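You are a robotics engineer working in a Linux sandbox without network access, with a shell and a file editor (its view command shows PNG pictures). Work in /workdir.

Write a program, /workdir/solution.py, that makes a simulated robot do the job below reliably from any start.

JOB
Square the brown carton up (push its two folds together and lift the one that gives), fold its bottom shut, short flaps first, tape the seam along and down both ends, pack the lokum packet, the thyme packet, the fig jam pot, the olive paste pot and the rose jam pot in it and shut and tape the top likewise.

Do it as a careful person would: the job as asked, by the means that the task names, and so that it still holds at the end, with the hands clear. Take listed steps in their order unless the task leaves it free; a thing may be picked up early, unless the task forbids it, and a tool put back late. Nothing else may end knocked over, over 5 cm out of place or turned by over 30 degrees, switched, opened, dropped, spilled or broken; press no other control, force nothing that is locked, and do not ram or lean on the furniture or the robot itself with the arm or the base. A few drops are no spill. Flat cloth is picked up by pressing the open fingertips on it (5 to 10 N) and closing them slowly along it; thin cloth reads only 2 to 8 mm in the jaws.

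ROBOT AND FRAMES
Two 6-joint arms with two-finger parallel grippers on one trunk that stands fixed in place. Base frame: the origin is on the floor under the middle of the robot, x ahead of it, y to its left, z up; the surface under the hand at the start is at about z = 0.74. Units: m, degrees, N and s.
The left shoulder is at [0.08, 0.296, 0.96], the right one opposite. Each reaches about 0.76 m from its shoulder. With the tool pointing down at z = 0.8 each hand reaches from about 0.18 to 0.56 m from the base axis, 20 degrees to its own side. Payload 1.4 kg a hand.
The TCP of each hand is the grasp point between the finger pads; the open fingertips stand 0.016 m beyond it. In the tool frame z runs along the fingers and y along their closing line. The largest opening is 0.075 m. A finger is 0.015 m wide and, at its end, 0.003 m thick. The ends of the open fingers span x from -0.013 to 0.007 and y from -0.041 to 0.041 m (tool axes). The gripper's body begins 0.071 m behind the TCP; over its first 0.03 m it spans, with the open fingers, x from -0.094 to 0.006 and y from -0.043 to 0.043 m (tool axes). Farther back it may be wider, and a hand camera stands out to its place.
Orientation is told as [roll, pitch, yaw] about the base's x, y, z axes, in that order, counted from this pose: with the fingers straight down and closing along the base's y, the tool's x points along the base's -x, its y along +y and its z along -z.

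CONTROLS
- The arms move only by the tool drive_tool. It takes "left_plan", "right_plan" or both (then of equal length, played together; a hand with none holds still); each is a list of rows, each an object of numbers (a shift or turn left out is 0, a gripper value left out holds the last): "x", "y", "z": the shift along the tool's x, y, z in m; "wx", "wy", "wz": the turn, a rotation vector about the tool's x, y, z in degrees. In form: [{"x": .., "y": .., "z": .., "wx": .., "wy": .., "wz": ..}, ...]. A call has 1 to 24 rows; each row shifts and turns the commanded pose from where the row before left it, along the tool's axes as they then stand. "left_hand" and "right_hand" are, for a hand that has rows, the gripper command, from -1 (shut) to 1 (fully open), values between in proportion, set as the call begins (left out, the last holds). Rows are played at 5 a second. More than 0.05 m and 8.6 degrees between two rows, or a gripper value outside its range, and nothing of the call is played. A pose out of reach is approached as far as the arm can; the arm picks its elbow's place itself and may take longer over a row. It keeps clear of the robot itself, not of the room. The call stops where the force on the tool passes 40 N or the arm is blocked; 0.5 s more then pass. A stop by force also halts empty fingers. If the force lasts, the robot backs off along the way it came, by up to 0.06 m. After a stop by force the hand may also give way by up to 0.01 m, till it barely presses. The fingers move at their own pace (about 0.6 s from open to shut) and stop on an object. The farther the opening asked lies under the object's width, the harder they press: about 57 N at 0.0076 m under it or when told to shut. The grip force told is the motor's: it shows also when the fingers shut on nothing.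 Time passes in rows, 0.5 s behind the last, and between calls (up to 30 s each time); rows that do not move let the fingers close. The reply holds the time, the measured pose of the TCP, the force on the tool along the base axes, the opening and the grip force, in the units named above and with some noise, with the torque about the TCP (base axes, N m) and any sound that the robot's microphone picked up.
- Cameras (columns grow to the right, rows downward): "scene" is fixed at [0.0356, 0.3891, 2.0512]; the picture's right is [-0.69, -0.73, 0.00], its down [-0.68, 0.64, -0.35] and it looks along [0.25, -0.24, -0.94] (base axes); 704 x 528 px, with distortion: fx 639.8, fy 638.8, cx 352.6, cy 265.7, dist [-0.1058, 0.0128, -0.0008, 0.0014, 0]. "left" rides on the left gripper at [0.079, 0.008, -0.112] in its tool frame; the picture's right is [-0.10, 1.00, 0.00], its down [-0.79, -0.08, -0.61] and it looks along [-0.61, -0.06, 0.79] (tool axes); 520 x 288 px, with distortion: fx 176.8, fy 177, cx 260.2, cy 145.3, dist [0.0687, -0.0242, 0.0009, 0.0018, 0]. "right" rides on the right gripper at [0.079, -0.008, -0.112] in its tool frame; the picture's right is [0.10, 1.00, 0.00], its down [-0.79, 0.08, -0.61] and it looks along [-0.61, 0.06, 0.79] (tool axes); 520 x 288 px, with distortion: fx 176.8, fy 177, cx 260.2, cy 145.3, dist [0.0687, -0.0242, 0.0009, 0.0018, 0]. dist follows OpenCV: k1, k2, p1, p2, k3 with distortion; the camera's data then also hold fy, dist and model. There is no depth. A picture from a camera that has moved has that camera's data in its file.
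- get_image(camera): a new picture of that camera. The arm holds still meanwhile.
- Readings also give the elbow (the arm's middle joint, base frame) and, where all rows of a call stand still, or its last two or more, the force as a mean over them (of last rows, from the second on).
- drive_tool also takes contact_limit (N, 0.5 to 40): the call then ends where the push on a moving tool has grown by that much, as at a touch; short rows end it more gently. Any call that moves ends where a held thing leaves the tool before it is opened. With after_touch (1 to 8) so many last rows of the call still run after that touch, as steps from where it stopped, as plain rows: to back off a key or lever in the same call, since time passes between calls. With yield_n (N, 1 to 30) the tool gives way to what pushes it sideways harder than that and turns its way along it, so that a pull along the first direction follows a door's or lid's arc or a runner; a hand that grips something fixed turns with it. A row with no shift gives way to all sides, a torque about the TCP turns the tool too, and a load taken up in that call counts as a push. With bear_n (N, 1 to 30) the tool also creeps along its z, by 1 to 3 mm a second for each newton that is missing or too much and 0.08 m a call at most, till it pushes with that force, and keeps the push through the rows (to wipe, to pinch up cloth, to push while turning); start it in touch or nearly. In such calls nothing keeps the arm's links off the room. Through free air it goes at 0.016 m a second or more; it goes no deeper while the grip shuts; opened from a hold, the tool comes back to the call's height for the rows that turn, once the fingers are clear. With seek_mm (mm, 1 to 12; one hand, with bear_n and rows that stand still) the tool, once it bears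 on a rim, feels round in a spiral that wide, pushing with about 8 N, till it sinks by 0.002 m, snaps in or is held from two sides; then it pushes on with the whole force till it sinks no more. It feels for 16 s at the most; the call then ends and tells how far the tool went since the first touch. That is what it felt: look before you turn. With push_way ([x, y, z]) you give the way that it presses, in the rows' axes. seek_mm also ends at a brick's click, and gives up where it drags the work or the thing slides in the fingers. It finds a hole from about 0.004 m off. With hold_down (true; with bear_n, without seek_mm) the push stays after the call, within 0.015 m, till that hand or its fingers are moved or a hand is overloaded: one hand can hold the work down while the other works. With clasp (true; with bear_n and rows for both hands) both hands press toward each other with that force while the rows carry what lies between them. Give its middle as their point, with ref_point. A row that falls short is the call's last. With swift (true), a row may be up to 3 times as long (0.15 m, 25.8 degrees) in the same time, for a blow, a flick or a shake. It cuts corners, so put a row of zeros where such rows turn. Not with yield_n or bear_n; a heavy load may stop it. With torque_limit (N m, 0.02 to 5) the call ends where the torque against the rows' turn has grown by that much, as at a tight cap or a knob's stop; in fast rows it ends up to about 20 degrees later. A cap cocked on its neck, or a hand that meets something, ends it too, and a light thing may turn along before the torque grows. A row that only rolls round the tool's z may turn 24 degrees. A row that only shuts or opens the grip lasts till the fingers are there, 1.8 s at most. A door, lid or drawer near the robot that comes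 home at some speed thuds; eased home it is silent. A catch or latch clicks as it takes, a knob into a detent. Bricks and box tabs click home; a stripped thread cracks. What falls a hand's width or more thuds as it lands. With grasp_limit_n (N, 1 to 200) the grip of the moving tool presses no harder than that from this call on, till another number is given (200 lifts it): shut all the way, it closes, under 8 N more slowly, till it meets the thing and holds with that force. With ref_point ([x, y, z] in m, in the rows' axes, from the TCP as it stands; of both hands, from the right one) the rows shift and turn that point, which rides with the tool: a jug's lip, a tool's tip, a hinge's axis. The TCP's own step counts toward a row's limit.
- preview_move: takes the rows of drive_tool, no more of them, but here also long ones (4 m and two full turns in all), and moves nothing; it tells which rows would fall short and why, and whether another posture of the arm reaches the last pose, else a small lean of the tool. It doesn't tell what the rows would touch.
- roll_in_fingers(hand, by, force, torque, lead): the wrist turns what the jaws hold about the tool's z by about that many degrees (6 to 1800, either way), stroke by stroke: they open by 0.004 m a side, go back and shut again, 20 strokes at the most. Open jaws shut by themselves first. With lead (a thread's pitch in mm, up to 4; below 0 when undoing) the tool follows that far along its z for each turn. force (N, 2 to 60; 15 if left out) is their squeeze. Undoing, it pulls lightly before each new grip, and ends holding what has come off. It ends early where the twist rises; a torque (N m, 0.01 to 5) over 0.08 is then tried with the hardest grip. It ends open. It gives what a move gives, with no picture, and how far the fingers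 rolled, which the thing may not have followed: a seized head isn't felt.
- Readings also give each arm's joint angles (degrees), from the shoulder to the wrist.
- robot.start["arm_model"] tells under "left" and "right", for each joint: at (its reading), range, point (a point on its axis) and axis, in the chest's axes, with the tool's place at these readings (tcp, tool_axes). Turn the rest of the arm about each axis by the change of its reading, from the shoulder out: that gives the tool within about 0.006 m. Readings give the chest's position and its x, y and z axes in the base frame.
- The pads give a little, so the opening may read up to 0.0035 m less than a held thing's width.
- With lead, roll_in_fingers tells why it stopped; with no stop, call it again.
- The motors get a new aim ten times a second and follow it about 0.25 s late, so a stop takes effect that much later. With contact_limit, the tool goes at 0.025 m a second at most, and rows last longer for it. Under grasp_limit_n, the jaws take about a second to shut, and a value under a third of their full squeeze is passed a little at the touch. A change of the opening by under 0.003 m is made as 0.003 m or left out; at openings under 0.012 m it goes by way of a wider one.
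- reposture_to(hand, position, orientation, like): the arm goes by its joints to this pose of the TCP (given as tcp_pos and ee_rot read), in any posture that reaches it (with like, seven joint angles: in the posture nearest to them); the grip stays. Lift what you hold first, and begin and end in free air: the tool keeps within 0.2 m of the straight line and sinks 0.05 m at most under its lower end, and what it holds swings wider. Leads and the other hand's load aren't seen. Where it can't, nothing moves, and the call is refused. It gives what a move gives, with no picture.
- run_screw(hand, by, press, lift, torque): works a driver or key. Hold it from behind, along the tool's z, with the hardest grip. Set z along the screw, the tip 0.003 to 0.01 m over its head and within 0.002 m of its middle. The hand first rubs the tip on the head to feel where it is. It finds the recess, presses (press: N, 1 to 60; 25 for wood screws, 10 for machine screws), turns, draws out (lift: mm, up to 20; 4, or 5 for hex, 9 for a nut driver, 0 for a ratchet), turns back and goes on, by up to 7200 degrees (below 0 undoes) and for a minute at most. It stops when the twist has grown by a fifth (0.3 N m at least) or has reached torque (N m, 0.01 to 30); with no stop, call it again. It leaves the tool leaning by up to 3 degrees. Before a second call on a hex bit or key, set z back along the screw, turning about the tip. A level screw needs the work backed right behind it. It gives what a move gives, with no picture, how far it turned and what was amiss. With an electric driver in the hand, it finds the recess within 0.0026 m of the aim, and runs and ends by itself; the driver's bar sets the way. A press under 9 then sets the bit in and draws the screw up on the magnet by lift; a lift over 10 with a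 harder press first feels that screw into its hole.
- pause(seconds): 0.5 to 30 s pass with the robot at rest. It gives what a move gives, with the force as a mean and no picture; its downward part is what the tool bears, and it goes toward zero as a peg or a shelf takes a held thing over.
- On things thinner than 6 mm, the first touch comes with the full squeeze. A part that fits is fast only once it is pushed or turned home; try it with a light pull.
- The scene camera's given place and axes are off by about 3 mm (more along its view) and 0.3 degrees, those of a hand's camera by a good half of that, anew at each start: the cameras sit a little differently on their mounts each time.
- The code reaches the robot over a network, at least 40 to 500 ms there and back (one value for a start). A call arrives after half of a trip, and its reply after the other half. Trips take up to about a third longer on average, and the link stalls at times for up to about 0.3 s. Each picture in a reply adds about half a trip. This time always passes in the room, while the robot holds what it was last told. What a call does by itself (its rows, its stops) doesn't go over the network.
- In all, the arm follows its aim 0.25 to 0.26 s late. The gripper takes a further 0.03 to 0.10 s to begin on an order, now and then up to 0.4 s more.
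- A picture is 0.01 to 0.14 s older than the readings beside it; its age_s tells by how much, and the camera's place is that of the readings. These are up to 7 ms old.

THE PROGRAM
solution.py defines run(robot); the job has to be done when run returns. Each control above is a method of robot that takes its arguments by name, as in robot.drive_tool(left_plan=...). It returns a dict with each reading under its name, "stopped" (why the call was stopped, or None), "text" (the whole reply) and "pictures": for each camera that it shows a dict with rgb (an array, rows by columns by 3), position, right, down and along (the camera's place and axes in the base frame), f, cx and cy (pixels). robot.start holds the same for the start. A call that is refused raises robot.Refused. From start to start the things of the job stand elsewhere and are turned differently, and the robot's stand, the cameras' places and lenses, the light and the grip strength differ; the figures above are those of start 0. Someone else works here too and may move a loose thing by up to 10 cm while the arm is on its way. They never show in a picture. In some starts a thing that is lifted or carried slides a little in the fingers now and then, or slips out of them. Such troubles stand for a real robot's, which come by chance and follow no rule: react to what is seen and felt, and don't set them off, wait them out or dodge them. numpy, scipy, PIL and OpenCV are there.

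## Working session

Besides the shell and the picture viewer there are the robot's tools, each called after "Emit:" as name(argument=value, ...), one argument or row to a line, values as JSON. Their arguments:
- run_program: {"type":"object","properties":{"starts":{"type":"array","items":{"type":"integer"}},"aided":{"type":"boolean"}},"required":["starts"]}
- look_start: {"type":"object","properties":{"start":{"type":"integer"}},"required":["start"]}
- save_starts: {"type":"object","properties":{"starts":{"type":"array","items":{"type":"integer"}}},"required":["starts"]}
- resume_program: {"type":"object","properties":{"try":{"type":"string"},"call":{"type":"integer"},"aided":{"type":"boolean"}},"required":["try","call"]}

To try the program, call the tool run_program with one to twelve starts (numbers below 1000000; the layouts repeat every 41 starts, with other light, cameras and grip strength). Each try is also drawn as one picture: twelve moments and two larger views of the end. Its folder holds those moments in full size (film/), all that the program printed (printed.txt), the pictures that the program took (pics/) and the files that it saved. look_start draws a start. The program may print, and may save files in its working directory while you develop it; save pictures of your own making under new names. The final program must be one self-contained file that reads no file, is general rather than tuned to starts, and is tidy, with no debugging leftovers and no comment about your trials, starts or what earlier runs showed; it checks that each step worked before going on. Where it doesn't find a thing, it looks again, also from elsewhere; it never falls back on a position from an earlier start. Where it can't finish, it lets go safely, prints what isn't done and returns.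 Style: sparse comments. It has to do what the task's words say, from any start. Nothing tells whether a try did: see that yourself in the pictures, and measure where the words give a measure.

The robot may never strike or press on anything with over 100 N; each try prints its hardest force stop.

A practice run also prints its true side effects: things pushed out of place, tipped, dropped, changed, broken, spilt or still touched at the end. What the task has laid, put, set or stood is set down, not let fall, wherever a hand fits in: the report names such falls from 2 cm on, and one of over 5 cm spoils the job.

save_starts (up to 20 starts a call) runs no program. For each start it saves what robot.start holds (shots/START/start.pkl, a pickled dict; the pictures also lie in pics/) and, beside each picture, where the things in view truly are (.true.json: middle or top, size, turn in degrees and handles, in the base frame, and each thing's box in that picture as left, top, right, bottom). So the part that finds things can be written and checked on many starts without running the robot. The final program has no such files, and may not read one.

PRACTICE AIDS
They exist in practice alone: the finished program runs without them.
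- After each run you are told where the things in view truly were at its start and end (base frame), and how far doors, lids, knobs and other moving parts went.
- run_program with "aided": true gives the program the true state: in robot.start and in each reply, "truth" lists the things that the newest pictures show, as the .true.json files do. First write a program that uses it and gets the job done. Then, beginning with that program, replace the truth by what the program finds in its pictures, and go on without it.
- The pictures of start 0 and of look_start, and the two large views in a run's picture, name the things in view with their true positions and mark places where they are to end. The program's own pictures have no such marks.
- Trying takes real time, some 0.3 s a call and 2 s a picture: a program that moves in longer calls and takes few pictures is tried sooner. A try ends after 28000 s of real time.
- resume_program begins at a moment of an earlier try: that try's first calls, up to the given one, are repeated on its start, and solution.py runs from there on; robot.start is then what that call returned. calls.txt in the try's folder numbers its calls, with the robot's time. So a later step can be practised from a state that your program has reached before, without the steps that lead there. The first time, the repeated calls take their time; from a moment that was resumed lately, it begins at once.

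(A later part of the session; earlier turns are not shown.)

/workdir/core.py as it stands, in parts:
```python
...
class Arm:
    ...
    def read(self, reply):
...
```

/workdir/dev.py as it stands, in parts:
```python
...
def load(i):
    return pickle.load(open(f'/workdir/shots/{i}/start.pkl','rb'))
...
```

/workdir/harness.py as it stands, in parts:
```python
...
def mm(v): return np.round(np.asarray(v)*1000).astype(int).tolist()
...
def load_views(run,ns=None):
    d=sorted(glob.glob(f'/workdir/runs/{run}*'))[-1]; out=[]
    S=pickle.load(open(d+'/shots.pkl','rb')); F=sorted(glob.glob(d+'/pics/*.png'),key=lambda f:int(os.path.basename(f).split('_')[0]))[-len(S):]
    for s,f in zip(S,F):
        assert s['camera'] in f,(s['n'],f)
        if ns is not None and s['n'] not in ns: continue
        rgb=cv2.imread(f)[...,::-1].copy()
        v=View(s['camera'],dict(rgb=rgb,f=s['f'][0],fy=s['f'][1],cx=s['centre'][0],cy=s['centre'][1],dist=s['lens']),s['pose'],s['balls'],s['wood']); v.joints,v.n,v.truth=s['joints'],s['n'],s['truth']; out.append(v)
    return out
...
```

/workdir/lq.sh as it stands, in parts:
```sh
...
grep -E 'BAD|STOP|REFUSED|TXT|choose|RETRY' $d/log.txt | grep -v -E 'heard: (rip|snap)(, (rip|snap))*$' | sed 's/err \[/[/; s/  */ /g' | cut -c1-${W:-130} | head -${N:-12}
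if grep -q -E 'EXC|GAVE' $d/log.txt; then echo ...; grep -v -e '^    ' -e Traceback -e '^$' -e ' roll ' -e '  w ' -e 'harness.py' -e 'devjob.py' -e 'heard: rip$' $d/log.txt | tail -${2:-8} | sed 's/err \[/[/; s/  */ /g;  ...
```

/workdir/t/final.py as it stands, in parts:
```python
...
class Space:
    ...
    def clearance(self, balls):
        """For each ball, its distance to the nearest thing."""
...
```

```bash
cd /workdir && cat room.py plan.py carton.py; cat pn.py
```

```text
from eyes import *

# ---------------------------------------------------------------- the things on the table

TRAY = V(0.135, 0.075, 0.008)
# Colour, half sizes, and whether it is round.
GOODS = {
    'lokum packet': ('purple', V(0.04, 0.023, 0.015), False),
    'thyme packet': ('yellow', V(0.035, 0.022, 0.017), False),
    'fig jam pot': ('amber', V(0.023, 0.023, 0.0215), True),
    'olive paste pot': ('green', V(0.023, 0.023, 0.0215), True),
    'rose jam pot': ('white', V(0.023, 0.023, 0.0215), True),
}
# Half the length, half the width, and the height.
BULK = {'tray': V(0.135, 0.075, 0.012), 'tape gun': V(0.154, 0.065, 0.058),
        **{name: half * V(0.88, 0.88, 2) + 0.004 * Z if is_round else half * V(1, 1, 2) + 0.004 * Z for name, (_, half, is_round) in GOODS.items()}}


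def find_front(views):
    """The table's front edge."""
    votes = chart(views, 'wood', 0)[:, abs(GRID[0, :, 1] + 0.3) < 0.35]
    return GRID[np.cumsum(np.percentile(votes, 70, axis=1))[:80].argmin(), 0, 0]


def leaflet_face(x):
    return [(on_table(*x) @ Pose(R=ry(-61)) @ Pose((0.152, 0, 0)), V(0.152, 0.212, 0.001))]


def leaflet_boxes(x):
    return [(leaflet_face(x)[0][0], V(0.156, 0.216, 0.005)), (on_table(*x) @ Pose((0.13, 0, 0)), V(0.08, 0.216, 0.09))]


def find_leaflet(views, front):
    def foot(u, v):
        return patch(u - 0.012, v, 0.012, 0.21) - 0.5 * patch(u + 0.012, v, 0.012, 0.21) - 0.5 * patch(u - 0.004, abs(v) - 0.23, 0.008, 0.016)

    x, score = search([(chart(views, 'pale', 0), foot)], range(-36, 37, 4), abs(GRID[..., 0] - front - 0.42) < 0.2)
    x = climb(lambda x: overlap(views, [('pale', Boxes(leaflet_face(x)).corners())])[0], x, (0.004, 0.008, 2), 1)[0]
    return fit_edges(views, leaflet_face, x, V(0.01, 0.02, 3))[0] if score > 0.3 else None


def gun_parts(pose):
    return [('pink', [pose @ (CORNERS * V(0.064, 0.011, 0.015) + V(-0.086, -0.023, 0))]),
            ('pink', [pose @ ring(V(0.037, 0.003, 0), 0.036, 0.025)])]


def lying_gun(x):
    return on_table(*x) + 0.029 * Z


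def find_gun(views, allowed):
    red, warm = chart(views, 'red', 0.045), chart(views, 'warm', 0.05)
    x, score = search([(red, lambda u, v: patch(u + 0.086, v + 0.023, 0.06, 0.011, 0.012) + 0.5 * spot(u - 0.037, v - 0.003, 0.036, 0.016)),
                       (warm, lambda u, v: spot(u - 0.037, v - 0.003, 0.053, 0.016))], range(-180, 180, 6), allowed)
    if score < 0.25:
        return None
    return climb(lambda x: overlap(views, gun_parts(lying_gun(x)))[0], x, (0.004, 0.004, 2))[0]


def good_part(name, pose):
    colour, half, is_round = GOODS[name]
    return [(colour, [pose @ (ring(V(0, 0, 0), half[0], half[2] - 0.01, half[2]) if is_round else CORNERS * half)])]


def standing_good(name, x, foot=0.004):
    return on_table(*x) + (foot + GOODS[name][1][2]) * Z


def find_good(views, name, allowed):
    colour, half, is_round = GOODS[name]
    votes = chart(views, colour, 0.002 + 2 * half[2] if is_round else 1.5 * half[2])
    x, score = search([(votes, lambda u, v: spot(u, v, half[0], 0.012) if is_round else patch(u, v, *half[:2] + 0.004, 0.016))],
                      [0] if is_round else range(0, 180, 15), allowed)
    if score < 0.2:
        return None
    fits = [climb(lambda x: overlap(views, good_part(name, standing_good(name, x)))[0], x + V(0, 0, yaw), (0.004, 0.004, 8 * (not is_round)), 3)
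            for yaw in ([0] if is_round else (0, 45, 90, 135))]
    return max(fits, key=lambda fit: fit[1])[0]


def near(point, radius):
    return np.linalg.norm(GRID[..., :2] - point[:2], axis=-1) < radius


def find_tray(views, allowed):
    x, score = search([(-chart(views, 'wood', 0.01), lambda u, v: patch(u, v, *TRAY[:2], 0.02))], range(0, 180, 4), allowed)
    if score < 0.4:
        return None
    return fit_edges(views, lambda x: [(on_table(*x) + 0.011 * Z, V(*TRAY[:2], 0.001))], x, V(0.01, 0.01, 4))[0]


def find_thing(views, name, allowed):
    return find_good(views, name, allowed) if name in GOODS else (find_tray if name == 'tray' else find_gun)(views, allowed)


def refine(views, carton, blurs=(0.005, 0.004, 0.003, 0.002, 0.0015, 0.001)):
    spread = V(0.008, 0.008, 4, 3, *[6 if carton.stance in ('open', 'sealed') and abs(angle - 90) > 3 else 1e-3 for angle in carton.state[4:]])
    return Carton(carton.stance, fit_edges(views, lambda x: Carton(carton.stance, x).plates(), carton.state, spread, blurs)[0])


def silhouette(views, carton, grown=0):
    return V(*overlap(views, [('card', Boxes((pose, half + grown) for pose, half in carton.plates()).corners())]))


def likeness(views, carton, wall=None):
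    """How well the carton explains the views, in pixels; with a wall, only its flap's edges count."""
    model, total = Boxes(carton.plates()), silhouette(views, carton)[0]
    for index, local, _, _, trust in filter(None, (edge_terms(view, model, 0.0015) for view in views)):
        counts = (index == 3 * WALLS.index(wall) + 1) & (local[:, 2] > -0.7) if wall else 0.5
        total += 80 * ((trust - 0.55) * counts).sum()
    return total


def fit_flaps(views, carton, walls):
    """Tries these flaps at all angles, on the carton as each view by itself shows it."""
    own = [refine([view], carton, (0.002, 0.0015, 0.001)) for view in views]
    for wall in walls:
        def worth(angle):
            return sum(likeness([view], one.but(**{wall: angle}), wall) for view, one in zip(views, own)) - 2 * abs(angle - carton.flaps[wall])

        angle = max(np.arange(-6 if wall in ('front', 'back') else -48, 121, 4), key=worth)
        carton, own = carton.but(**{wall: angle}), [one.but(**{wall: angle}) for one in own]
    return refine(views, carton, (0.002, 0.0015, 0.001))


def fit_place(views, carton, loose):
    def outline(x):
        return 3 * np.linalg.norm((x - carton.state[:4]) * V(1000, 1000, 2, 2)) - silhouette(views, carton.but(x[:3], x[3]))[0]

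    def from_start(x):
        simplex = x + np.vstack([0 * x, np.diag((0.02, 0.02, 8, -12 * ('angle' in loose)))])
        x = minimize(outline, x, method='Nelder-Mead', options={'initial_simplex': simplex, 'maxfev': 90, 'fatol': 15, 'xatol': 2}).x
        return refine(views, carton.but(x[:3], x[3]))

    found = [refine(views, carton), from_start(carton.state[:4])]
    if np.linalg.norm((found[1].place - carton.place) / V(0.012, 0.012, 5)) > 1:
        starts = [carton.state[:4] + V(x, y, yaw, 0) for x, y, yaw in product(*[np.linspace(-0.1, 0.1, 9)] * 2, (0, -20, 20))]
        found += map(from_start, sorted(starts, key=outline)[:4])
    return max(found, key=partial(likeness, views))


def find_carton(views, guesses, loose=()):
    """The guess that the views bear out best, fitted to them, or None. The angles named as loose may be far off."""
    fits = []
    for guess in guesses:
        walls = [wall for wall in WALLS if wall in loose and guess.stance in ('open', 'sealed')]
        for start in (guess, guess.but(**dict.fromkeys(walls, 0)))[:1 + bool(walls)]:
            found = fit_place(views, start, loose)
            found = fit_flaps(views, found, walls) if walls else found
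            fits.append((likeness(views, found) - 2 * abs(found.state - guess.state)[4:].sum(), found))
    found = max(fits, key=lambda fit: fit[0])[1]
    trusts = [trust for view in views if (terms := edge_terms(view, Boxes(found.plates()), 0.0015)) for trust in terms[4]]
    return found if len(trusts) > 60 and np.mean(trusts) > 0.47 and silhouette(views, found)[0] > 0 else None


def tape_patches(carton, part):
    """Where the tape belongs on the top or on an end wall: frames with x across the tape and z out of the card."""
    if part == 'top':
        return [carton.frame @ Pose((0, y, carton.rim + CARD)) for y in (-0.07, 0, 0.07)]
    return [carton.hinge(part) @ Pose((-CARD, 0, -0.022), axes(-X, x=Y))]


def tape_contrast(view, patch):
    """How much a strip as wide as the tape stands out from the card beside it, or -1 if it is not seen."""
    xs = np.arange(-0.056, 0.057, 0.004)
    uv = view.project(patch @ np.array([[[x, y, 0] for x in xs] for y in np.linspace(-0.011, 0.011, 7)]))
    tone, free = lookup(view.tone, uv).mean(0) * V(0.5, 1, 1), lookup(view.free, uv).mean(0) > 0.8
    best = -1
    if unit(view.pose.p - patch.p) @ patch.R[:, 2] > 0.25:
        for shift in np.arange(-0.016, 0.017, 0.004):
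            strip, sides = abs(xs - shift) < 0.018, [abs(xs - shift - side) < 0.006 for side in (-0.034, 0.034)]
            steps = [np.linalg.norm(np.median(tone[strip], 0) - tone[side].mean(0)) for side in sides if free[side].all()]
            if steps and free[strip].all():
                best = max(best, min(steps))
    return best
from carton import *

# ---------------------------------------------------------------- keeping clear

TRUNK = [(Pose((0.04, 0, 0.875)), V(0.112, 0.42, 0.011)), (Pose((-0.04, 0, 1.2)), V(0.04, 0.04, 0.35))]
TOP = (Pose((0.7, 0, TABLE - 0.5)), V(0.56, 1, 0.5))
FINGER = np.array([[-0.003, 0.002, 0.009, 0.008], [-0.008, 0.004, -0.008, 0.014], [-0.014, 0.007, -0.028, 0.02],
                   [-0.008, 0.014, -0.058, 0.018], [-0.04, 0.013, -0.052, 0.02], [-0.072, 0.013, -0.064, 0.02]])
PALM = np.array([[-0.015, 0.025, -0.085, 0.022], [-0.015, -0.025, -0.085, 0.022], [-0.072, 0.025, -0.085, 0.022],
                 [-0.072, -0.025, -0.085, 0.022], [-0.044, 0, -0.115, 0.036], [-0.044, 0, -0.1664, 0.04],
                 [0.085, 0, -0.118, 0.022], [0.035, 0, -0.115, 0.018]])
LINKS = np.array([[1 - t, t, 0, 0] for t in (0.33, 0.67, 1)] + [[0, 1 - t, t, 0] for t in (0.2, 0.4, 0.6, 0.8, 1)]
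                 + [[0, 0, 0.5, 0.5]])
FINGERTIPS = [0, 1, 6, 7]


def hand_balls(width):
    finger = FINGER + V(0, width / 2, 0, 0)
    return np.vstack([finger, finger * V(1, -1, 1, 1), PALM])


def placed(pose, balls):
    return np.column_stack([pose @ balls[:, :3], balls[:, 3]])


def arm_balls(arm, q, balls):
    pose, points, spins = chain(arm.hand, q)
    links = np.column_stack([LINKS @ points[1:5], np.full(len(LINKS), 0.043)])
    motor = np.append(points[4] + 0.055 * SIDE[arm.hand] * spins[4], 0.036)
    return placed(arm.base, np.vstack([placed(pose, balls), links, motor]))


def box_balls(pose, half, size=0.035):
    counts = np.ceil(half / size).astype(int)
    grid = np.meshgrid(*[((np.arange(n) + 0.5) / n * 2 - 1) * h for n, h in zip(counts, half)])
    centres = pose @ np.column_stack([part.ravel() for part in grid])
    return np.column_stack([centres, np.full(len(centres), 0.85 * np.linalg.norm(half / counts))])


class Space:
    def __init__(self, boxes, balls=None):
        self.p = np.array([pose.p for pose, _ in boxes])
        self.R = np.array([pose.R for pose, _ in boxes])
        self.half = np.array([half for _, half in boxes])
        self.balls = balls

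    def clearance(self, balls):
        """For each ball, its distance to the nearest thing."""
        over = np.abs(np.einsum('nbi,bij->nbj', balls[:, None, :3] - self.p, self.R)) - self.half
        gap = (np.linalg.norm(np.maximum(over, 0), axis=2) + np.minimum(over.max(2), 0)).min(1)
        if self.balls is not None:
            apart = np.linalg.norm(balls[:, None, :3] - self.balls[:, :3], axis=2) - self.balls[:, 3]
            gap = np.minimum(gap, apart.min(1))
        return gap - balls[:, 3]


def find_way(arm, start, goal, space, balls, margin=0.02):
    """Joint angles to pass through between two postures."""
    weight = V(1, 1, 0.8, 0.5, 0.5, 0.3)
    ends = [space.clearance(arm_balls(arm, q, balls)) for q in (start, goal)]

    def span(a, b):
        return np.linalg.norm((a - b) * weight)

    def clear(q):
        need = margin
        for end, gap in zip((start, goal), ends):
            need = np.minimum(need, gap - 0.003 + 0.001 * span(q, end))
        return (space.clearance(arm_balls(arm, q, balls)) >= need).all()

    def free(a, b):
        steps = np.linspace(a, b, int(span(a, b) / 2.5) + 2)
        return all(clear(q) for q in np.vstack([steps[2::4], steps[::4], steps[1::2]]))

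    if free(start, goal):
        return [goal]
    rng = np.random.default_rng(0)
    low, high = LOW + 6 + V(0, 0, 34, 0, 0, 0), HIGH - 6
    trees = [[[start]], [[goal]]]
    for attempt in range(1500):
        mine, other = trees[attempt % 2], trees[1 - attempt % 2]
        aim = np.clip(start + rng.random() * (goal - start) + rng.normal(0, 10 + attempt / 30, 6) / weight, low, high)
        base = min(mine, key=lambda way: span(way[-1], aim))
        q = base[-1] + (aim - base[-1]) * min(1, 25 / span(base[-1], aim))
        if not clear(q) or not free(base[-1], q):
            continue
        mine.append(base + [q])
        meet = min(other, key=lambda way: span(way[-1], q))
        if free(q, meet[-1]):
            way = mine[-1] + meet[::-1]
            way = way[::-1] if attempt % 2 else way
            short = []
            while len(way) > 1:
                way = way[next(k for k in range(len(way) - 1, 0, -1) if k == 1 or free(way[0], way[k])):]
                short.append(way[0])
            return short
    raise Trouble(f'the {arm.hand} arm finds no free way')
from core import *

# ---------------------------------------------------------------- the carton

LONG, WIDE, WALL, CARD, FLAP, SLOT = 0.2, 0.14, 0.102, 0.0035, 0.071, 0.003
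WALLS = ('front', 'far', 'back', 'near')


def on_table(x, y, yaw):
    return Pose((x, y, TABLE), rz(yaw))


def place_of(pose):
    return V(*pose.p[:2], pose.yaw)


class Carton:
    """Lying on its front wall, standing on its open lower flaps, tipped from there onto its far wall, or standing on its sealed bottom.

    Standing, its x runs from the front wall to the back wall and its y from the far wall to the near wall.
    Its state is its place, the angle between its walls, and how far each upper flap is folded in.
    """

    def __init__(self, stance, state):
        self.stance, self.state = stance, np.array(state, float)
        self.place, self.angle = self.state[:3], self.state[3]
        self.flaps = dict(zip(WALLS, self.state[4:]))
        self.frame = on_table(*self.place)
        if stance == 'lying':
            self.pose = self.frame @ Pose((0, 0, CARD + WIDE * sind(self.angle) / 2), ry(-90))
        elif stance == 'tipped':
            self.pose = self.frame @ Pose((0, 0, CARD + LONG / 2), rx(90) @ rz(90 - self.angle))
        else:
            self.pose = self.frame + (WALL / 2 + (FLAP if stance == 'open' else 0.0015)) * Z
        self.rim = self.pose.p[2] + WALL / 2 - TABLE

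    def but(self, place=None, angle=None, keep=None, **flaps):
        """The same with some changes; the wall to keep stays where it is."""
        place, angle = self.place if place is None else place, self.angle if angle is None else angle
        new = Carton(self.stance, [*place, angle, *{**self.flaps, **flaps}.values()])
        return new.but(new.place + (self.hinge(keep).p - new.hinge(keep).p) * V(1, 1, 0)) if keep else new

    def hinge(self, wall, end=1):
        """The crease of a wall's upper flap: x inward, y along it, z along the wall."""
        slant = V(sind(self.angle), -cosd(self.angle), 0)
        middle, inward = {'front': (-WIDE / 2 * slant, 0), 'far': (-LONG / 2 * Y, self.angle),
                          'back': (WIDE / 2 * slant, 180), 'near': (LONG / 2 * Y, self.angle + 180)}[wall]
        return self.pose @ Pose(middle + end * (WALL / 2 - 0.004 * (wall in ('far', 'near'))) * Z, rz(inward))

    def plates(self):
        """Each wall with its upper and its lower flap, as poses and half sizes."""
        boxes = []
        for wall, length in zip(WALLS, (LONG, WIDE, LONG, WIDE)):
            upper, lower = self.hinge(wall), self.hinge(wall, -1)
            height, flap = np.linalg.norm(upper.p - lower.p), V(CARD / 2, length / 2 - SLOT, FLAP / 2)
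            boxes += [(lower @ Pose((-CARD / 2, 0, height / 2)), V(CARD / 2, length / 2, height / 2)),
                      (upper @ Pose(R=ry(self.flaps[wall])) @ Pose((-CARD / 2, 0, FLAP / 2)), flap),
                      (lower @ Pose(R=ry(-90 * (self.stance == 'sealed'))) @ Pose((-CARD / 2, 0, -FLAP / 2)), flap)]
        return boxes
# pn.py run cols width n1 n2:crop ... : pictures by CALL number
import sys,glob,os,pickle,cv2,numpy as np
sys.path.insert(0,'/workdir'); import harness
from dev import save,sheet
d=sorted(glob.glob(f'/workdir/runs/{sys.argv[1]}*'))[-1]; S=pickle.load(open(d+'/shots.pkl','rb')); F=sorted(glob.glob(d+'/pics/*.png'),key=lambda f:int(os.path.basename(f).split('_')[0]))[-len(S):]
ims=[]
for a in sys.argv[4:]:
    n,_,c=a.partition(':')
    if n[0]=='f': f=sorted(glob.glob(f'{d}/film/{n[1:]}*.png'))[0]; cam='scene'
    else: k=min(range(len(S)),key=lambda k:abs(S[k]['n']-int(n))); f=F[k]; cam=S[k]['camera']; n=str(S[k]['n'])+cam[0]
    im=cv2.imread(f)[...,::-1]
    if cam!='scene': im=im[::-1,::-1]
    if c=='c': c='330,130,570,330' if cam=='scene' else '100,60,420,288'
    if c: x0,y0,x1,y1=map(int,c.split(',')); im=im[y0:y1,x0:x1]
    k=float(sys.argv[3])/im.shape[1]; im=cv2.resize(np.ascontiguousarray(im),None,fx=k,fy=k,interpolation=cv2.INTER_CUBIC if k>1 else cv2.INTER_AREA)
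    im=(255*(im/255.)**.75).astype(np.uint8); cv2.putText(im,n,(4,14),0,.5,(0,255,255),1); ims.append(im)
save('/workdir/v/a.png',sheet(ims,int(sys.argv[2])))
```

```bash
cd /workdir && awk -F'[# ]' '$2>=330 && $2<=430' runs/076_start2/log.txt | grep -v '  w ' | cut -c1-150 | head -90; python pn.py 076_start2 3 500 403:c 404:c 405:c 406:c 407:c 408:c
```

```text
#331 loc tape  (507 -568 29.0) err (-8 8 0.1)  
#341 see hold_flaps o(428 -86 55.1) 87 45,90,53,89 err [-7, 3] [-1.  1.]  
#344 see hold_flaps o(429 -84 55.3) 87 87,90,90,90 err [-6, 1] [-0.  1.]  
#350 note gun wall 7.0 -113.4 roller [3, -113, 114] off [4, -1, 3] o(430 -84 55.3) 87 88,90,90,90
#351   TXT heard: rip
#351 roll [-113, 123] [0, -113, 119] [0, 3] [5. 0.] 1
#352   TXT heard: rip
#352 roll [-113, 142] [-1, -112, 139] [0, 4] [5. 0.] 1
#353   TXT heard: rip
#353 roll [-113, 154] [0, -112, 153] [0, 4] [5. 0.] 1
#354 roll [-113, 159] [0, -112, 158] [0, 5] [5. 0.] 0
#357 roll [-89, 187] [1, -77, 188] [-8, 0] [1. 0.] 0
#358   TXT heard: rip
#358 roll [-84, 183] [-2, -71, 183] [-16, 0] [ 2.  -5.5] 1
#359 roll [-70, 184] [0, -62, 182] [-19, 0] [ 2. -6.] 0
#360   TXT heard: rip
#360 roll [-52, 186] [1, -52, 182] [-19, 0] [ 2. -6.] 1
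#362 note gun top roller [1, -52, 182] off [6, 0, 1] o(430 -83 55.1) 87 90,90,90,90
#365   TXT heard: rip
#365 roll [-20, 182] [4, -30, 182] [-13, 0] [ 1.5 -6. ] 1
#366   TXT heard: rip, rip
#366 roll [20, 182] [3, 18, 182] [-12, 0] [ 1.5 -6. ] 2
#367   TXT heard: rip
#367 roll [55, 182] [5, 52, 182] [-10, 0] [ 1.5 -6. ] 1
#368   TXT heard: rip
#368 roll [80, 182] [2, 79, 182] [-10, 0] [ 1.5 -6. ] 1
#372 note gun end roller [2, 79, 182] off [6, -1, -2] o(429 -85 55.4) 87 90,90,90,90
#373   TXT heard: rip
#373 roll [86, 182] [2, 86, 181] [-9, 0] [ 1.5 -4.8] 1
#374 roll [94, 182] [0, 93, 181] [-9, 0] [ 1.5 -4.8] 0
#375 roll [102, 182] [2, 111, 173] [-12, 0] [ 1.5 -4.8] 0
#376 roll [110, 182] [-3, 118, 154] [-16, 0] [ 1.5 -4.8] 0
#377 roll [125, 158] [3, 126, 142] [-16, 9] [ 1.3 -2.1] 0
#378   TXT heard: rip
#378 roll [120, 152] [-2, 113, 151] [-16, 10] [-2.5 -1.5] 1
#379 roll [120, 150] [1, 113, 155] [-16, 6] [-5.5 -0.6] 0
#380   TXT heard: rip
#380 roll [113, 140] [3, 112, 137] [-15, 8] [-6.  -2.5] 1
#381   TXT heard: rip
#381 roll [113, 128] [3, 112, 128] [-14, 8] [-6.  -2.5] 1
#382 roll [113, 116] [1, 112, 118] [-14, 6] [-6.  -2.5] 0
#384 note gun down roller [1, 112, 118] off [5, 1, -3] o(429 -85 55.3) 87 90,90,90,90
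#385 roll [112, 116] [3, 112, 121] [-13, 3] [-4.  0.] 0
#386   TXT heard: snap
#386 roll [112, 116] [6, 117, 124] [-11, -2] [-4.  0.] 0
#402 see tape o(433 -92 57.8) 87 47,90,55,90 no truth
#405 RETRY the tape does not lie right tape:441 - []
#415 recovered o(434 -91 57.2) 88 111,121,56,112 true o(441 -94 58.2) 87 90,90,90,90
#418 loc tape  (504 -572 29.0) err (-8 6 -0.1)  
#428 see hold_flaps o(441 -94 58.1) 87 90,90,90,90 err [-7, 2] [-1.  1.] BAD o(434 -91 57.0) 88 118,121,55,111 
```

View /workdir/v/a.png

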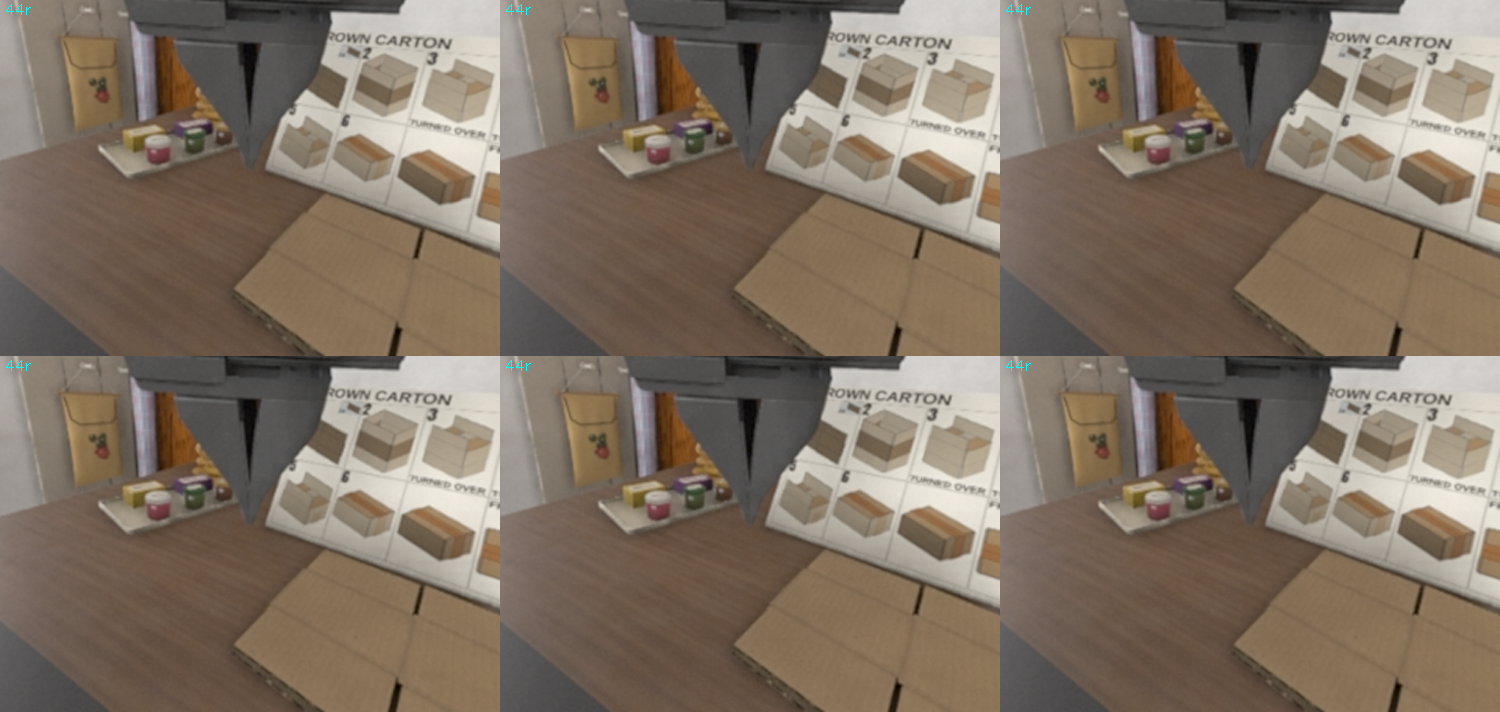

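```bash
cd /workdir && python - <<'E'
import re
for f in ('pn.py','harness.py'):
    s=open(f).read()
    s=s.replace("sorted(glob.glob(f'/workdir/runs/{sys.argv[1]}*'))[-1]","sorted(glob.glob(f'/workdir/runs/{sys.argv[1]}*'))[0]")
    s=s.replace("sorted(glob.glob(f'/workdir/runs/{run}*'))[-1]","sorted(glob.glob(f'/workdir/runs/{run}*'))[0]")
    open(f,'w').write(s)
E
python pn.py 076_start2 3 500 400 401 402 && cp v/a.png v/b1.png; python pn.py 076_start8 3 500 779 780 781 && cp v/a.png v/b2.png;  python pn.py 076_start3 3 500 420 421 422 && python -c "
import cv2,numpy as np
cv2.imwrite('v/a.png',np.vstack([cv2.imread(f) for f in ('v/b1.png','v/b2.png','v/a.png')]))"
```

```text
(no output)
```

View /workdir/v/a.png

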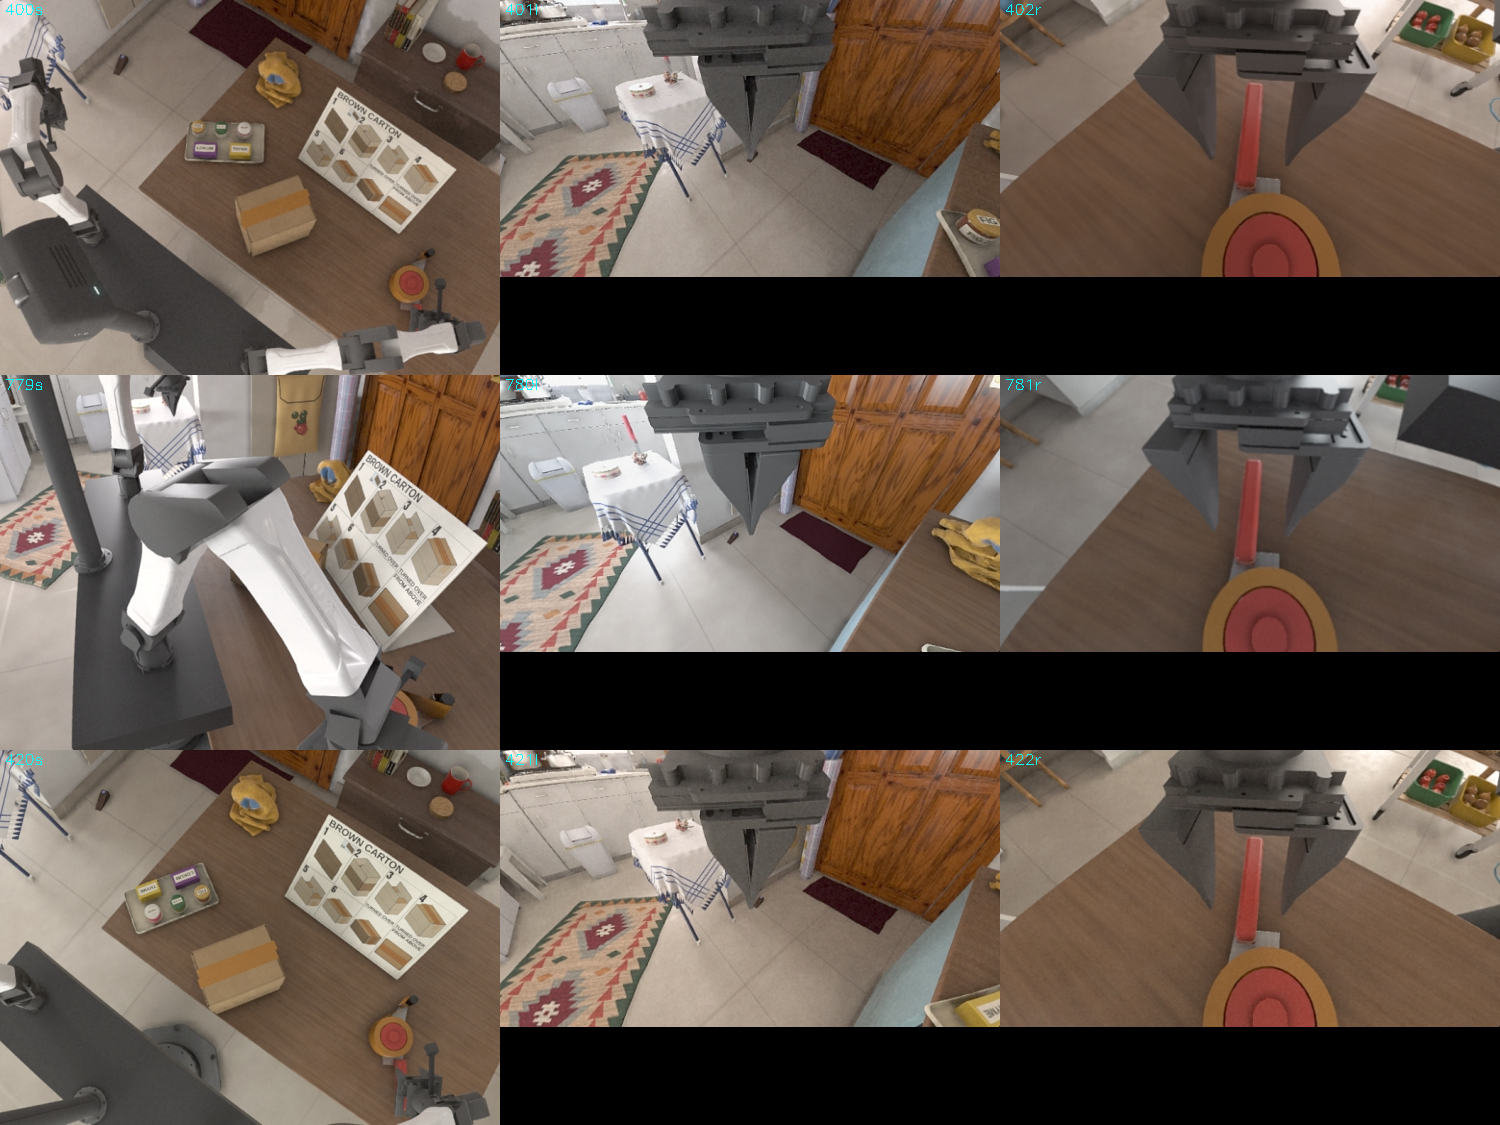

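```bash
cd /workdir && awk -F'[# ]' '$2>=312 && $2<=495' runs/076_start9/log.txt | grep -v -e 'heard: rip$' | cut -c1-130 | head -150; python pn.py 076_start9 3 500 384:c 388 391 480:c 484 488
```

```text
#312 see bend_long o(417 -84 55.2) 87 45,90,53,89 err [5, -1] [-0.  1.]  
#312 == 4 t=638 cpu=46 real=1050 rss=501
#315 loc tape  (445 -520 25.0) err (4 3 0.0)  
#323   w r 0.0218 58.1 [412, -550, 868] 10
#324   w r 0.0218 57.7 [412, -550, 868] 0
#326 see hold_flaps o(418 -84 55.3) 87 45,90,53,89 err [5, 0] [ 0. -0.]  
#327   w r 0.0218 58.4 [412, -550, 869] 0
#329 see hold_flaps o(418 -84 55.3) 87 87,90,90,90 err [7, -1] [-2.  1.]  
#330   w r 0.0218 57.7 [520, -391, 1093] 18
#331   w r 0.0218 58.0 [575, -189, 1133] 18
#332   w r 0.0218 58.2 [583, -198, 1038] 7
#333   w r 0.0218 58.6 [564, -182, 1032] 7
#335 note gun wall 7.0 -115.0 roller [1, -115, 113] off [0, 12, 0] o(418 -84 55.3) 87 88,90,90,90
#336   w r 0.0218 57.9 [559, -179, 1043] 2
#336 roll [-115, 123] [0, -115, 121] [0, 1] [5. 0.] 0
#337   w r 0.0218 58.1 [559, -179, 1059] 3
#337 roll [-115, 142] [-1, -114, 137] [0, 4] [5. 0.] 1
#338   w r 0.0218 57.8 [559, -179, 1074] 2
#338 roll [-115, 154] [-1, -114, 152] [0, 5] [5. 0.] 0
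#339   w r 0.0218 57.5 [559, -179, 1080] 1
#339 roll [-115, 159] [-1, -115, 158] [0, 5] [5. 0.] 1
#340   w r 0.0218 58.5 [561, -180, 1082] 2
#341   w r 0.0218 58.5 [559, -178, 1109] 5
#342   w r 0.0218 58.4 [531, -157, 1111] 4
#342 roll [-92, 187] [1, -76, 189] [-9, -1] [1. 0.] 0
#343   w r 0.0218 58.0 [530, -159, 1104] 2
#343 roll [-87, 183] [-1, -72, 185] [-18, -1] [ 2.  -5.5] 1
#344   w r 0.0218 58.1 [501, -135, 1112] 5
#344 roll [-73, 184] [0, -67, 185] [-20, -1] [ 2. -6.] 0
#345   w r 0.0218 58.1 [462, -110, 1115] 7
#345 roll [-55, 186] [2, -56, 186] [-19, -1] [ 2. -6.] 1
#347 note gun top roller [2, -56, 186] off [1, 12, -2] o(418 -83 55.2) 87 90,90,90,90
#348   w r 0.0218 58.0 [462, -110, 1115] 0
#349   w r 0.0218 58.1 [462, -109, 1115] 0
#350   w r 0.0218 57.6 [399, -66, 1109] 8
#350 roll [-20, 186] [1, -24, 185] [-16, -1] [ 1.5 -6. ] 1
#351   w r 0.0218 57.9 [333, -18, 1091] 9
#351 roll [20, 185] [2, 15, 186] [-13, -1] [ 1.5 -6. ] 1
#352   w r 0.0218 58.0 [274, 25, 1067] 8
#352 roll [55, 186] [3, 53, 185] [-12, -1] [ 1.5 -6. ] 0
#353   w r 0.0218 57.9 [239, 49, 1050] 5
#353 roll [80, 185] [1, 77, 185] [-10, -1] [ 1.5 -6. ] 0
#354   w r 0.0218 58.0 [238, 49, 1049] 0
#355   w r 0.0218 57.8 [238, 49, 1049] 0
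#357 note gun end roller [1, 78, 184] off [1, 9, -5] o(417 -83 55.2) 87 90,90,90,90
#358   w r 0.0218 58.7 [226, 56, 1042] 3
#358 roll [86, 184] [0, 86, 184] [-10, -1] [ 1.5 -4.8] 0
#359   w r 0.0218 58.0 [222, 60, 1042] 2
#359 roll [94, 184] [0, 92, 184] [-9, -1] [ 1.5 -4.8] 0
#360   w r 0.0218 57.8 [208, 70, 1030] 2
#360   TXT heard: snap
#360 roll [102, 184] [1, 117, 162] [-17, -1] [ 1.5 -4.8] 0
#361   w r 0.0218 57.9 [202, 84, 1009] 4
#361 roll [122, 160] [3, 126, 144] [-17, 9] [ 1.6 -1.9] 0
#362   w r 0.0218 58.4 [211, 76, 1016] 2
#362 roll [117, 154] [0, 114, 155] [-17, 9] [-2.5 -1.5] 0
#363   w r 0.0218 58.4 [212, 76, 1016] 2
#363 roll [117, 152] [-1, 113, 156] [-17, 7] [-5.5 -0.6] 0
#364   w r 0.0218 58.0 [221, 76, 1005] 2
#364 roll [113, 142] [1, 112, 137] [-17, 10] [-6.  -2.5] 0
#365   w r 0.0218 58.6 [226, 75, 1002] 1
#365 roll [113, 130] [0, 112, 129] [-17, 11] [-6.  -2.5] 0
#366   w r 0.0218 57.9 [232, 74, 997] 1
#366 roll [113, 118] [-1, 112, 119] [-17, 11] [-6.  -2.5] 0
#368 note gun down roller [-1, 112, 119] off [-1, 12, -5] o(417 -86 55.4) 87 90,90,90,90
#369   w r 0.0218 58.0 [257, 62, 1027] 5
#369 roll [112, 118] [2, 111, 126] [-17, 6] [-4.  0.] 0
#370   w r 0.0218 58.4 [294, 39, 1052] 6
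#370 roll [112, 118] [5, 110, 130] [-15, -1] [-4.  0.] 0
#371   w r 0.0218 57.8 [295, 39, 1052] 0
#372   w r 0.0218 58.2 [225, 76, 1015] 9
#373   w r 0.0218 57.8 [225, 76, 1014] 0
#374   w r 0.0218 57.9 [225, 76, 1014] 0
#375   w r 0.0218 58.0 [225, 76, 1014] 0
#376   w r 0.0218 58.0 [234, 58, 1117] 8
#377   w r 0.0218 58.6 [469, -164, 1071] 20
#378   w r 0.0218 58.2 [410, -553, 850] 19
#379   w r 0.0218 57.3 [410, -554, 783] 4
#380   w r 0.0218 58.1 [414, -557, 776] 2
#386 see tape o(433 -96 58.3) 87 90,90,90,90 err [6, -2] [-0.  1.]  
#393 note tape top [[0.66, 0.68, 0.01], [0.64, 0.7, 0.01], [0.14, 0.27, 0.02], [0.48, 0.1, 0.02]]
#396 RETRY the tape does not lie right tape:441 o(432 -95 58.4) 87 90,90,90,90 []
#407 recovered o(440 -95 58.4) 88 90,90,90,90 true o(432 -95 58.4) 87 90,90,90,90
#410 loc tape  (451 -526 25.0) err (4 4 -0.2)  
#416   w r 0.0218 57.8 [418, -556, 866] 10
#417   w r 0.0218 57.5 [418, -557, 867] 0
#419 see hold_flaps o(432 -95 58.4) 87 90,90,90,90 err [7, 2] [0. 0.]  
#420   w r 0.0218 58.1 [418, -556, 867] 0
#422 see hold_flaps o(431 -97 58.4) 87 90,90,90,90 err [9, -1] [-2.  1.]  
#423   w r 0.0218 58.5 [527, -402, 1095] 18
#424   w r 0.0218 57.9 [596, -196, 1132] 18
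#425   w r 0.0218 58.3 [604, -204, 1036] 7
#426   w r 0.0218 58.1 [585, -187, 1031] 7
#428 note gun wall 7.0 -113.8 roller [1, -114, 111] off [-5, 12, -2] o(431 -97 58.4) 87 90,90,90,90
#429   w r 0.0218 57.7 [577, -184, 1041] 2
#429 roll [-114, 123] [-1, -113, 119] [0, 3] [5. 0.] 0
#430   w r 0.0218 58.4 [578, -183, 1061] 3
#430 roll [-114, 142] [0, -113, 139] [0, 4] [5. 0.] 1
#431   w r 0.0218 58.1 [578, -183, 1074] 2
#431 roll [-114, 154] [0, -113, 152] [0, 5] [5. 0.] 0
#432   w r 0.0218 57.9 [578, -183, 1079] 1
#432 roll [-114, 159] [0, -113, 157] [0, 6] [5. 0.] 0
#433   w r 0.0218 57.7 [580, -184, 1079] 2
#434   w r 0.0218 58.4 [578, -184, 1108] 5
#435   w r 0.0218 57.9 [551, -164, 1110] 4
#435 roll [-90, 187] [1, -76, 189] [-9, -1] [1. 0.] 0
#436   w r 0.0218 58.1 [551, -167, 1108] 2
#436 roll [-85, 183] [1, -76, 188] [-14, -1] [ 2.  -5.5] 1
#437   w r 0.0218 57.7 [515, -143, 1115] 6
#437 roll [-71, 184] [1, -66, 189] [-17, -1] [ 2. -6.] 0
#438   w r 0.0218 58.3 [476, -119, 1117] 7
#438 roll [-53, 186] [3, -56, 188] [-16, -1] [ 2. -6.] 1
#440 note gun top roller [3, -56, 188] off [-4, 12, -5] o(431 -97 58.4) 87 90,90,90,90
#441   w r 0.0218 57.9 [476, -118, 1117] 0
#442   w r 0.0218 58.1 [476, -118, 1117] 0
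#443   w r 0.0218 58.1 [414, -81, 1110] 8
#443 roll [-20, 188] [0, -25, 188] [-13, -1] [ 1.5 -6. ] 1
#444   w r 0.0218 58.0 [344, -36, 1092] 9
#444 roll [20, 188] [2, 15, 188] [-10, -1] [ 1.5 -6. ] 1
#445   w r 0.0218 57.3 [283, 6, 1066] 8
#445 roll [55, 188] [2, 54, 187] [-9, -1] [ 1.5 -6. ] 1
#446   w r 0.0218 58.3 [248, 27, 1048] 5
#446 roll [80, 187] [1, 77, 186] [-7, -1] [ 1.5 -6. ] 1
#447   w r 0.0218 58.5 [247, 27, 1048] 0
#448   w r 0.0218 58.1 [248, 26, 1046] 0
#448   STOP stopped in row 6 (left hand): the arm was blocked (hand on something outside); the commanded pose is now the measured 
#450 note gun end roller [-2, 75, 187] off [-4, 6, -7] o(432 -97 58.4) 87 90,90,90,90
#451   w r 0.0218 58.5 [237, 32, 1039] 2
#451 roll [86, 187] [-4, 80, 187] [-4, -1] [ 1.5 -4.8] 0
#452   w r 0.0218 58.2 [228, 40, 1038] 2
#452 roll [94, 187] [-1, 91, 186] [-2, -1] [ 1.5 -4.8] 0
#453   w r 0.0218 57.8 [220, 47, 1038] 2
#453 roll [102, 187] [1, 102, 186] [-2, -1] [ 1.5 -4.8] 0
#454   w r 0.0218 57.6 [212, 52, 1036] 2
#454 roll [110, 187] [2, 115, 178] [-5, -1] [ 1.5 -4.8] 0
#455   w r 0.0218 58.5 [206, 54, 1030] 1
#455 roll [118, 187] [1, 122, 171] [-8, -1] [ 1.5 -4.8] 0
#456   w r 0.0218 58.1 [208, 60, 1012] 4
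#456 roll [124, 163] [-2, 118, 160] [-4, 1] [ 0.6 -2.4] 0
#457   w r 0.0218 58.0 [223, 49, 1015] 2
#457 roll [119, 157] [-10, 95, 174] [-4, -10] [-2.5 -1.5] 0
#458   w r 0.0218 58.0 [238, 42, 1003] 2
#458 roll [119, 155] [-21, 73, 179] [-4, -15] [-5.5 -0.6] 1
#459   w r 0.0218 57.7 [290, 24, 1007] 7
#459 roll [73, 145] [-13, 21, 180] [-4, -15] [-6.  -2.5] 0
#460   w r 0.0218 58.1 [299, 31, 1009] 2
#460 roll [73, 133] [-2, 20, 180] [-4, -15] [-6.  -2.5] 0
#461   w r 0.0218 58.0 [304, 35, 1010] 2
#461 roll [73, 121] [6, 19, 178] [-4, -15] [-6.  -2.5] 0
#463 note gun down roller [6, 19, 178] off [-8, 6, -3] o(508 -149 65.7) 87 90,90,90,90
```

View /workdir/v/a.png

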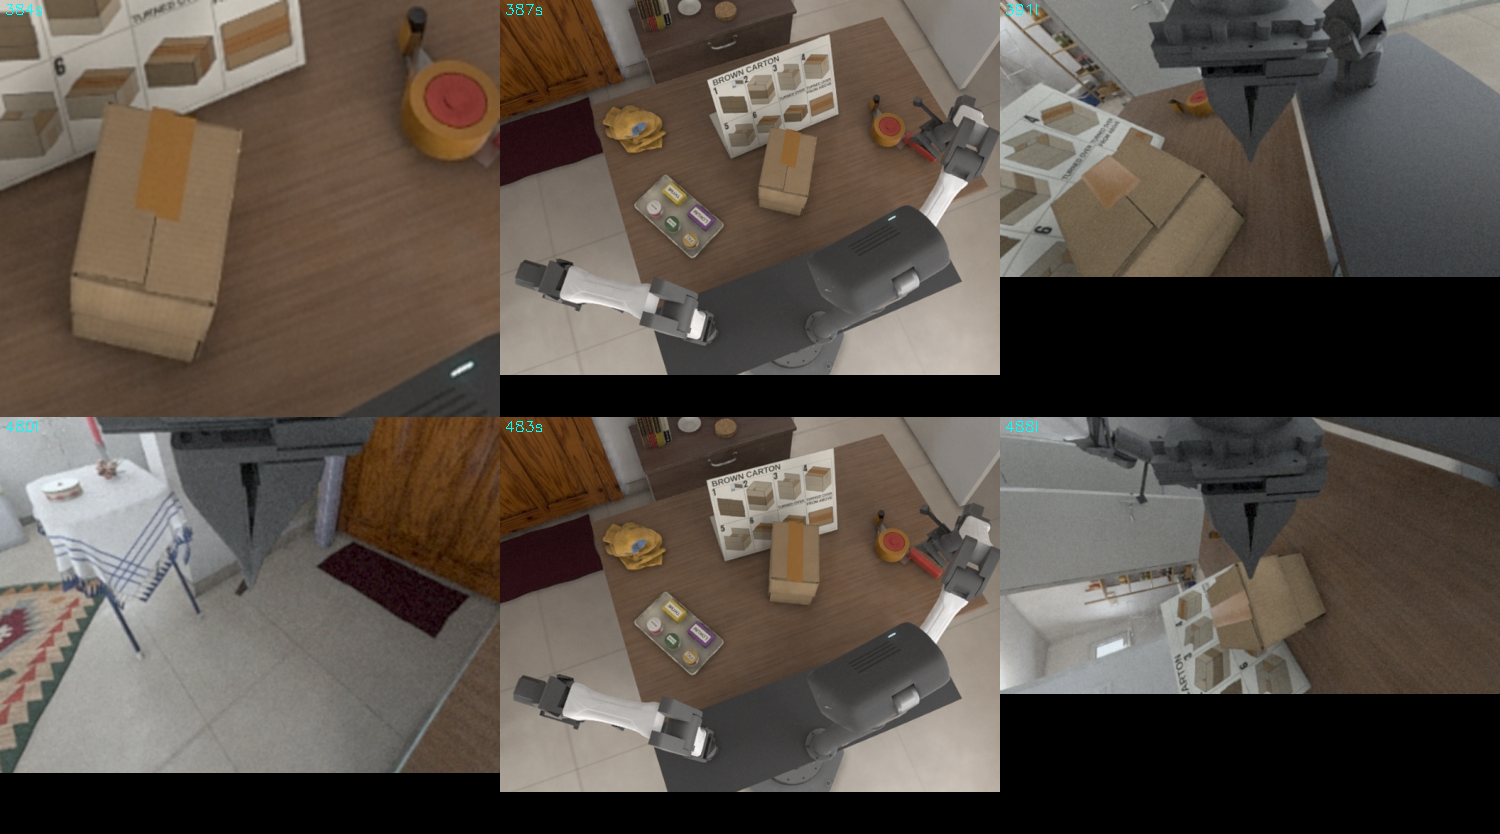

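```bash
cd /workdir && sed -n '35,44p' runs/076_start21/calls.txt | cut -c1-250; echo; sed -n '584,590p' runs/076_start3/calls.txt | cut -c1-200; ls runs/076_start3; cat > t/s1.py <<'E'
import sys; sys.path.insert(0,'/workdir')
from devjob import *
for run,n in (('076_start21',42),('076_start3',591),('076_start3',614)):
    S=pickle.load(open(f'/workdir/runs/{run}/shots.pkl','rb'))
    J={}
    for s in S:
        if n<=s['n']<=n+2 and s['joints'] is not None: J[s['camera']]=s['joints']; B=s['balls']
    print(run,{k:np.round(v,1) for k,v in J.items()})
    L,R=B[:len(B)//2],B[len(B)//2:]
    c=Space(TRUNK).clearance(R); print(' trunk',mm(c.min()),c.argmin(),mm(R[c.argmin()]),[ (k,mm(c[k])) for k in np.argsort(c)[:4]])
    d=np.linalg.norm(L[:,None,:3]-R[:,:3],axis=2)-L[:,None,3]-R[:,3]
    for k in np.argsort(d.ravel())[:4]:
        i,j=np.unravel_index(k,d.shape); print(' arms',mm(d[i,j]),i,j,mm(L[i]),mm(R[j]))
E
python t/s1.py; python pn.py 076_start21 2 700 42 44 && cp v/a.png v/b1.png; python pn.py 076_start3 2 700 591 593;  python -c "
import cv2,numpy as np
cv2.imwrite('v/a.png',np.vstack([cv2.imread(f) for f in ('v/b1.png','v/a.png')]))"
```

```text
35 60.5 s drive_tool
36 60.6 s get_image
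37 64.1 s drive_tool
38 64.9 s reposture_to
39 65.7 s drive_tool
40 66.5 s reposture_to
41 67.3 s drive_tool
42 67.4 s get_image
43 67.5 s get_image
44 67.7 s get_image

584 1118.0 s get_image
585 1118.5 s get_image
586 1123.1 s drive_tool
587 1124.2 s reposture_to
588 1125.2 s drive_tool
589 1126.3 s reposture_to
590 1127.4 s drive_tool
calls.txt
film
film.png
log.txt
pics
printed.txt
sees.pkl
shots.pkl
solution.py
state_0.pkl
state_1.pkl
state_2.pkl
state_3.pkl
state_4.pkl
state_5.pkl
state_6.pkl
076_start21 {'left': array([-55.2,   2.6,  96.6,  66.3,  89.9,  -0.2]), 'right': array([ 39.2, -35.6, 141.7,  42.8,  97.9,  12.2])}
 trunk 84 18 [106, -237, 992, 22] [(np.int64(18), 84), (np.int64(1), 85), (np.int64(0), 85), (np.int64(6), 87)]
 arms 431 20 14 [74, 320, 1047, 43] [232, -151, 1047, 22]
 arms 435 21 29 [76, 323, 1137, 43] [218, -171, 1130, 36]
 arms 439 20 29 [74, 320, 1047, 43] [218, -171, 1130, 36]
 arms 440 20 12 [74, 320, 1047, 43] [188, -171, 1017, 22]
076_start3 {'left': array([47.4, 26.9, 75.2, 67.2, 91.6, -3.3]), 'right': array([28.2, 28.9, 73.2, 60.4, 94.4, 14.7])}
 trunk 103 20 [120, -273, 1032, 43] [(np.int64(20), 103), (np.int64(21), 182), (np.int64(18), 212), (np.int64(22), 227)]
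 arms 21 29 28 [375, -23, 1132, 36] [422, -106, 1162, 43]
 arms 21 29 17 [375, -23, 1132, 36] [431, -102, 1126, 40]
 arms 36 29 27 [375, -23, 1132, 36] [414, -110, 1197, 43]
 arms 43 11 12 [358, -22, 1027, 20] [420, -79, 1040, 22]
076_start3 {'left': array([47.6, 27.2, 75.3, 66.8, 91. , -2.2]), 'right': array([28. , 30. , 72.2, 60.2, 94.2, 14.9])}
 trunk 102 20 [121, -272, 1031, 43] [(np.int64(20), 102), (np.int64(21), 180), (np.int64(18), 213), (np.int64(22), 229)]
 arms 21 29 28 [375, -26, 1130, 36] [427, -105, 1159, 43]
 arms 21 29 17 [375, -26, 1130, 36] [436, -101, 1123, 40]
 arms 35 29 27 [375, -26, 1130, 36] [418, -109, 1195, 43]
 arms 45 11 12 [357, -25, 1025, 20] [425, -78, 1037, 22]
```

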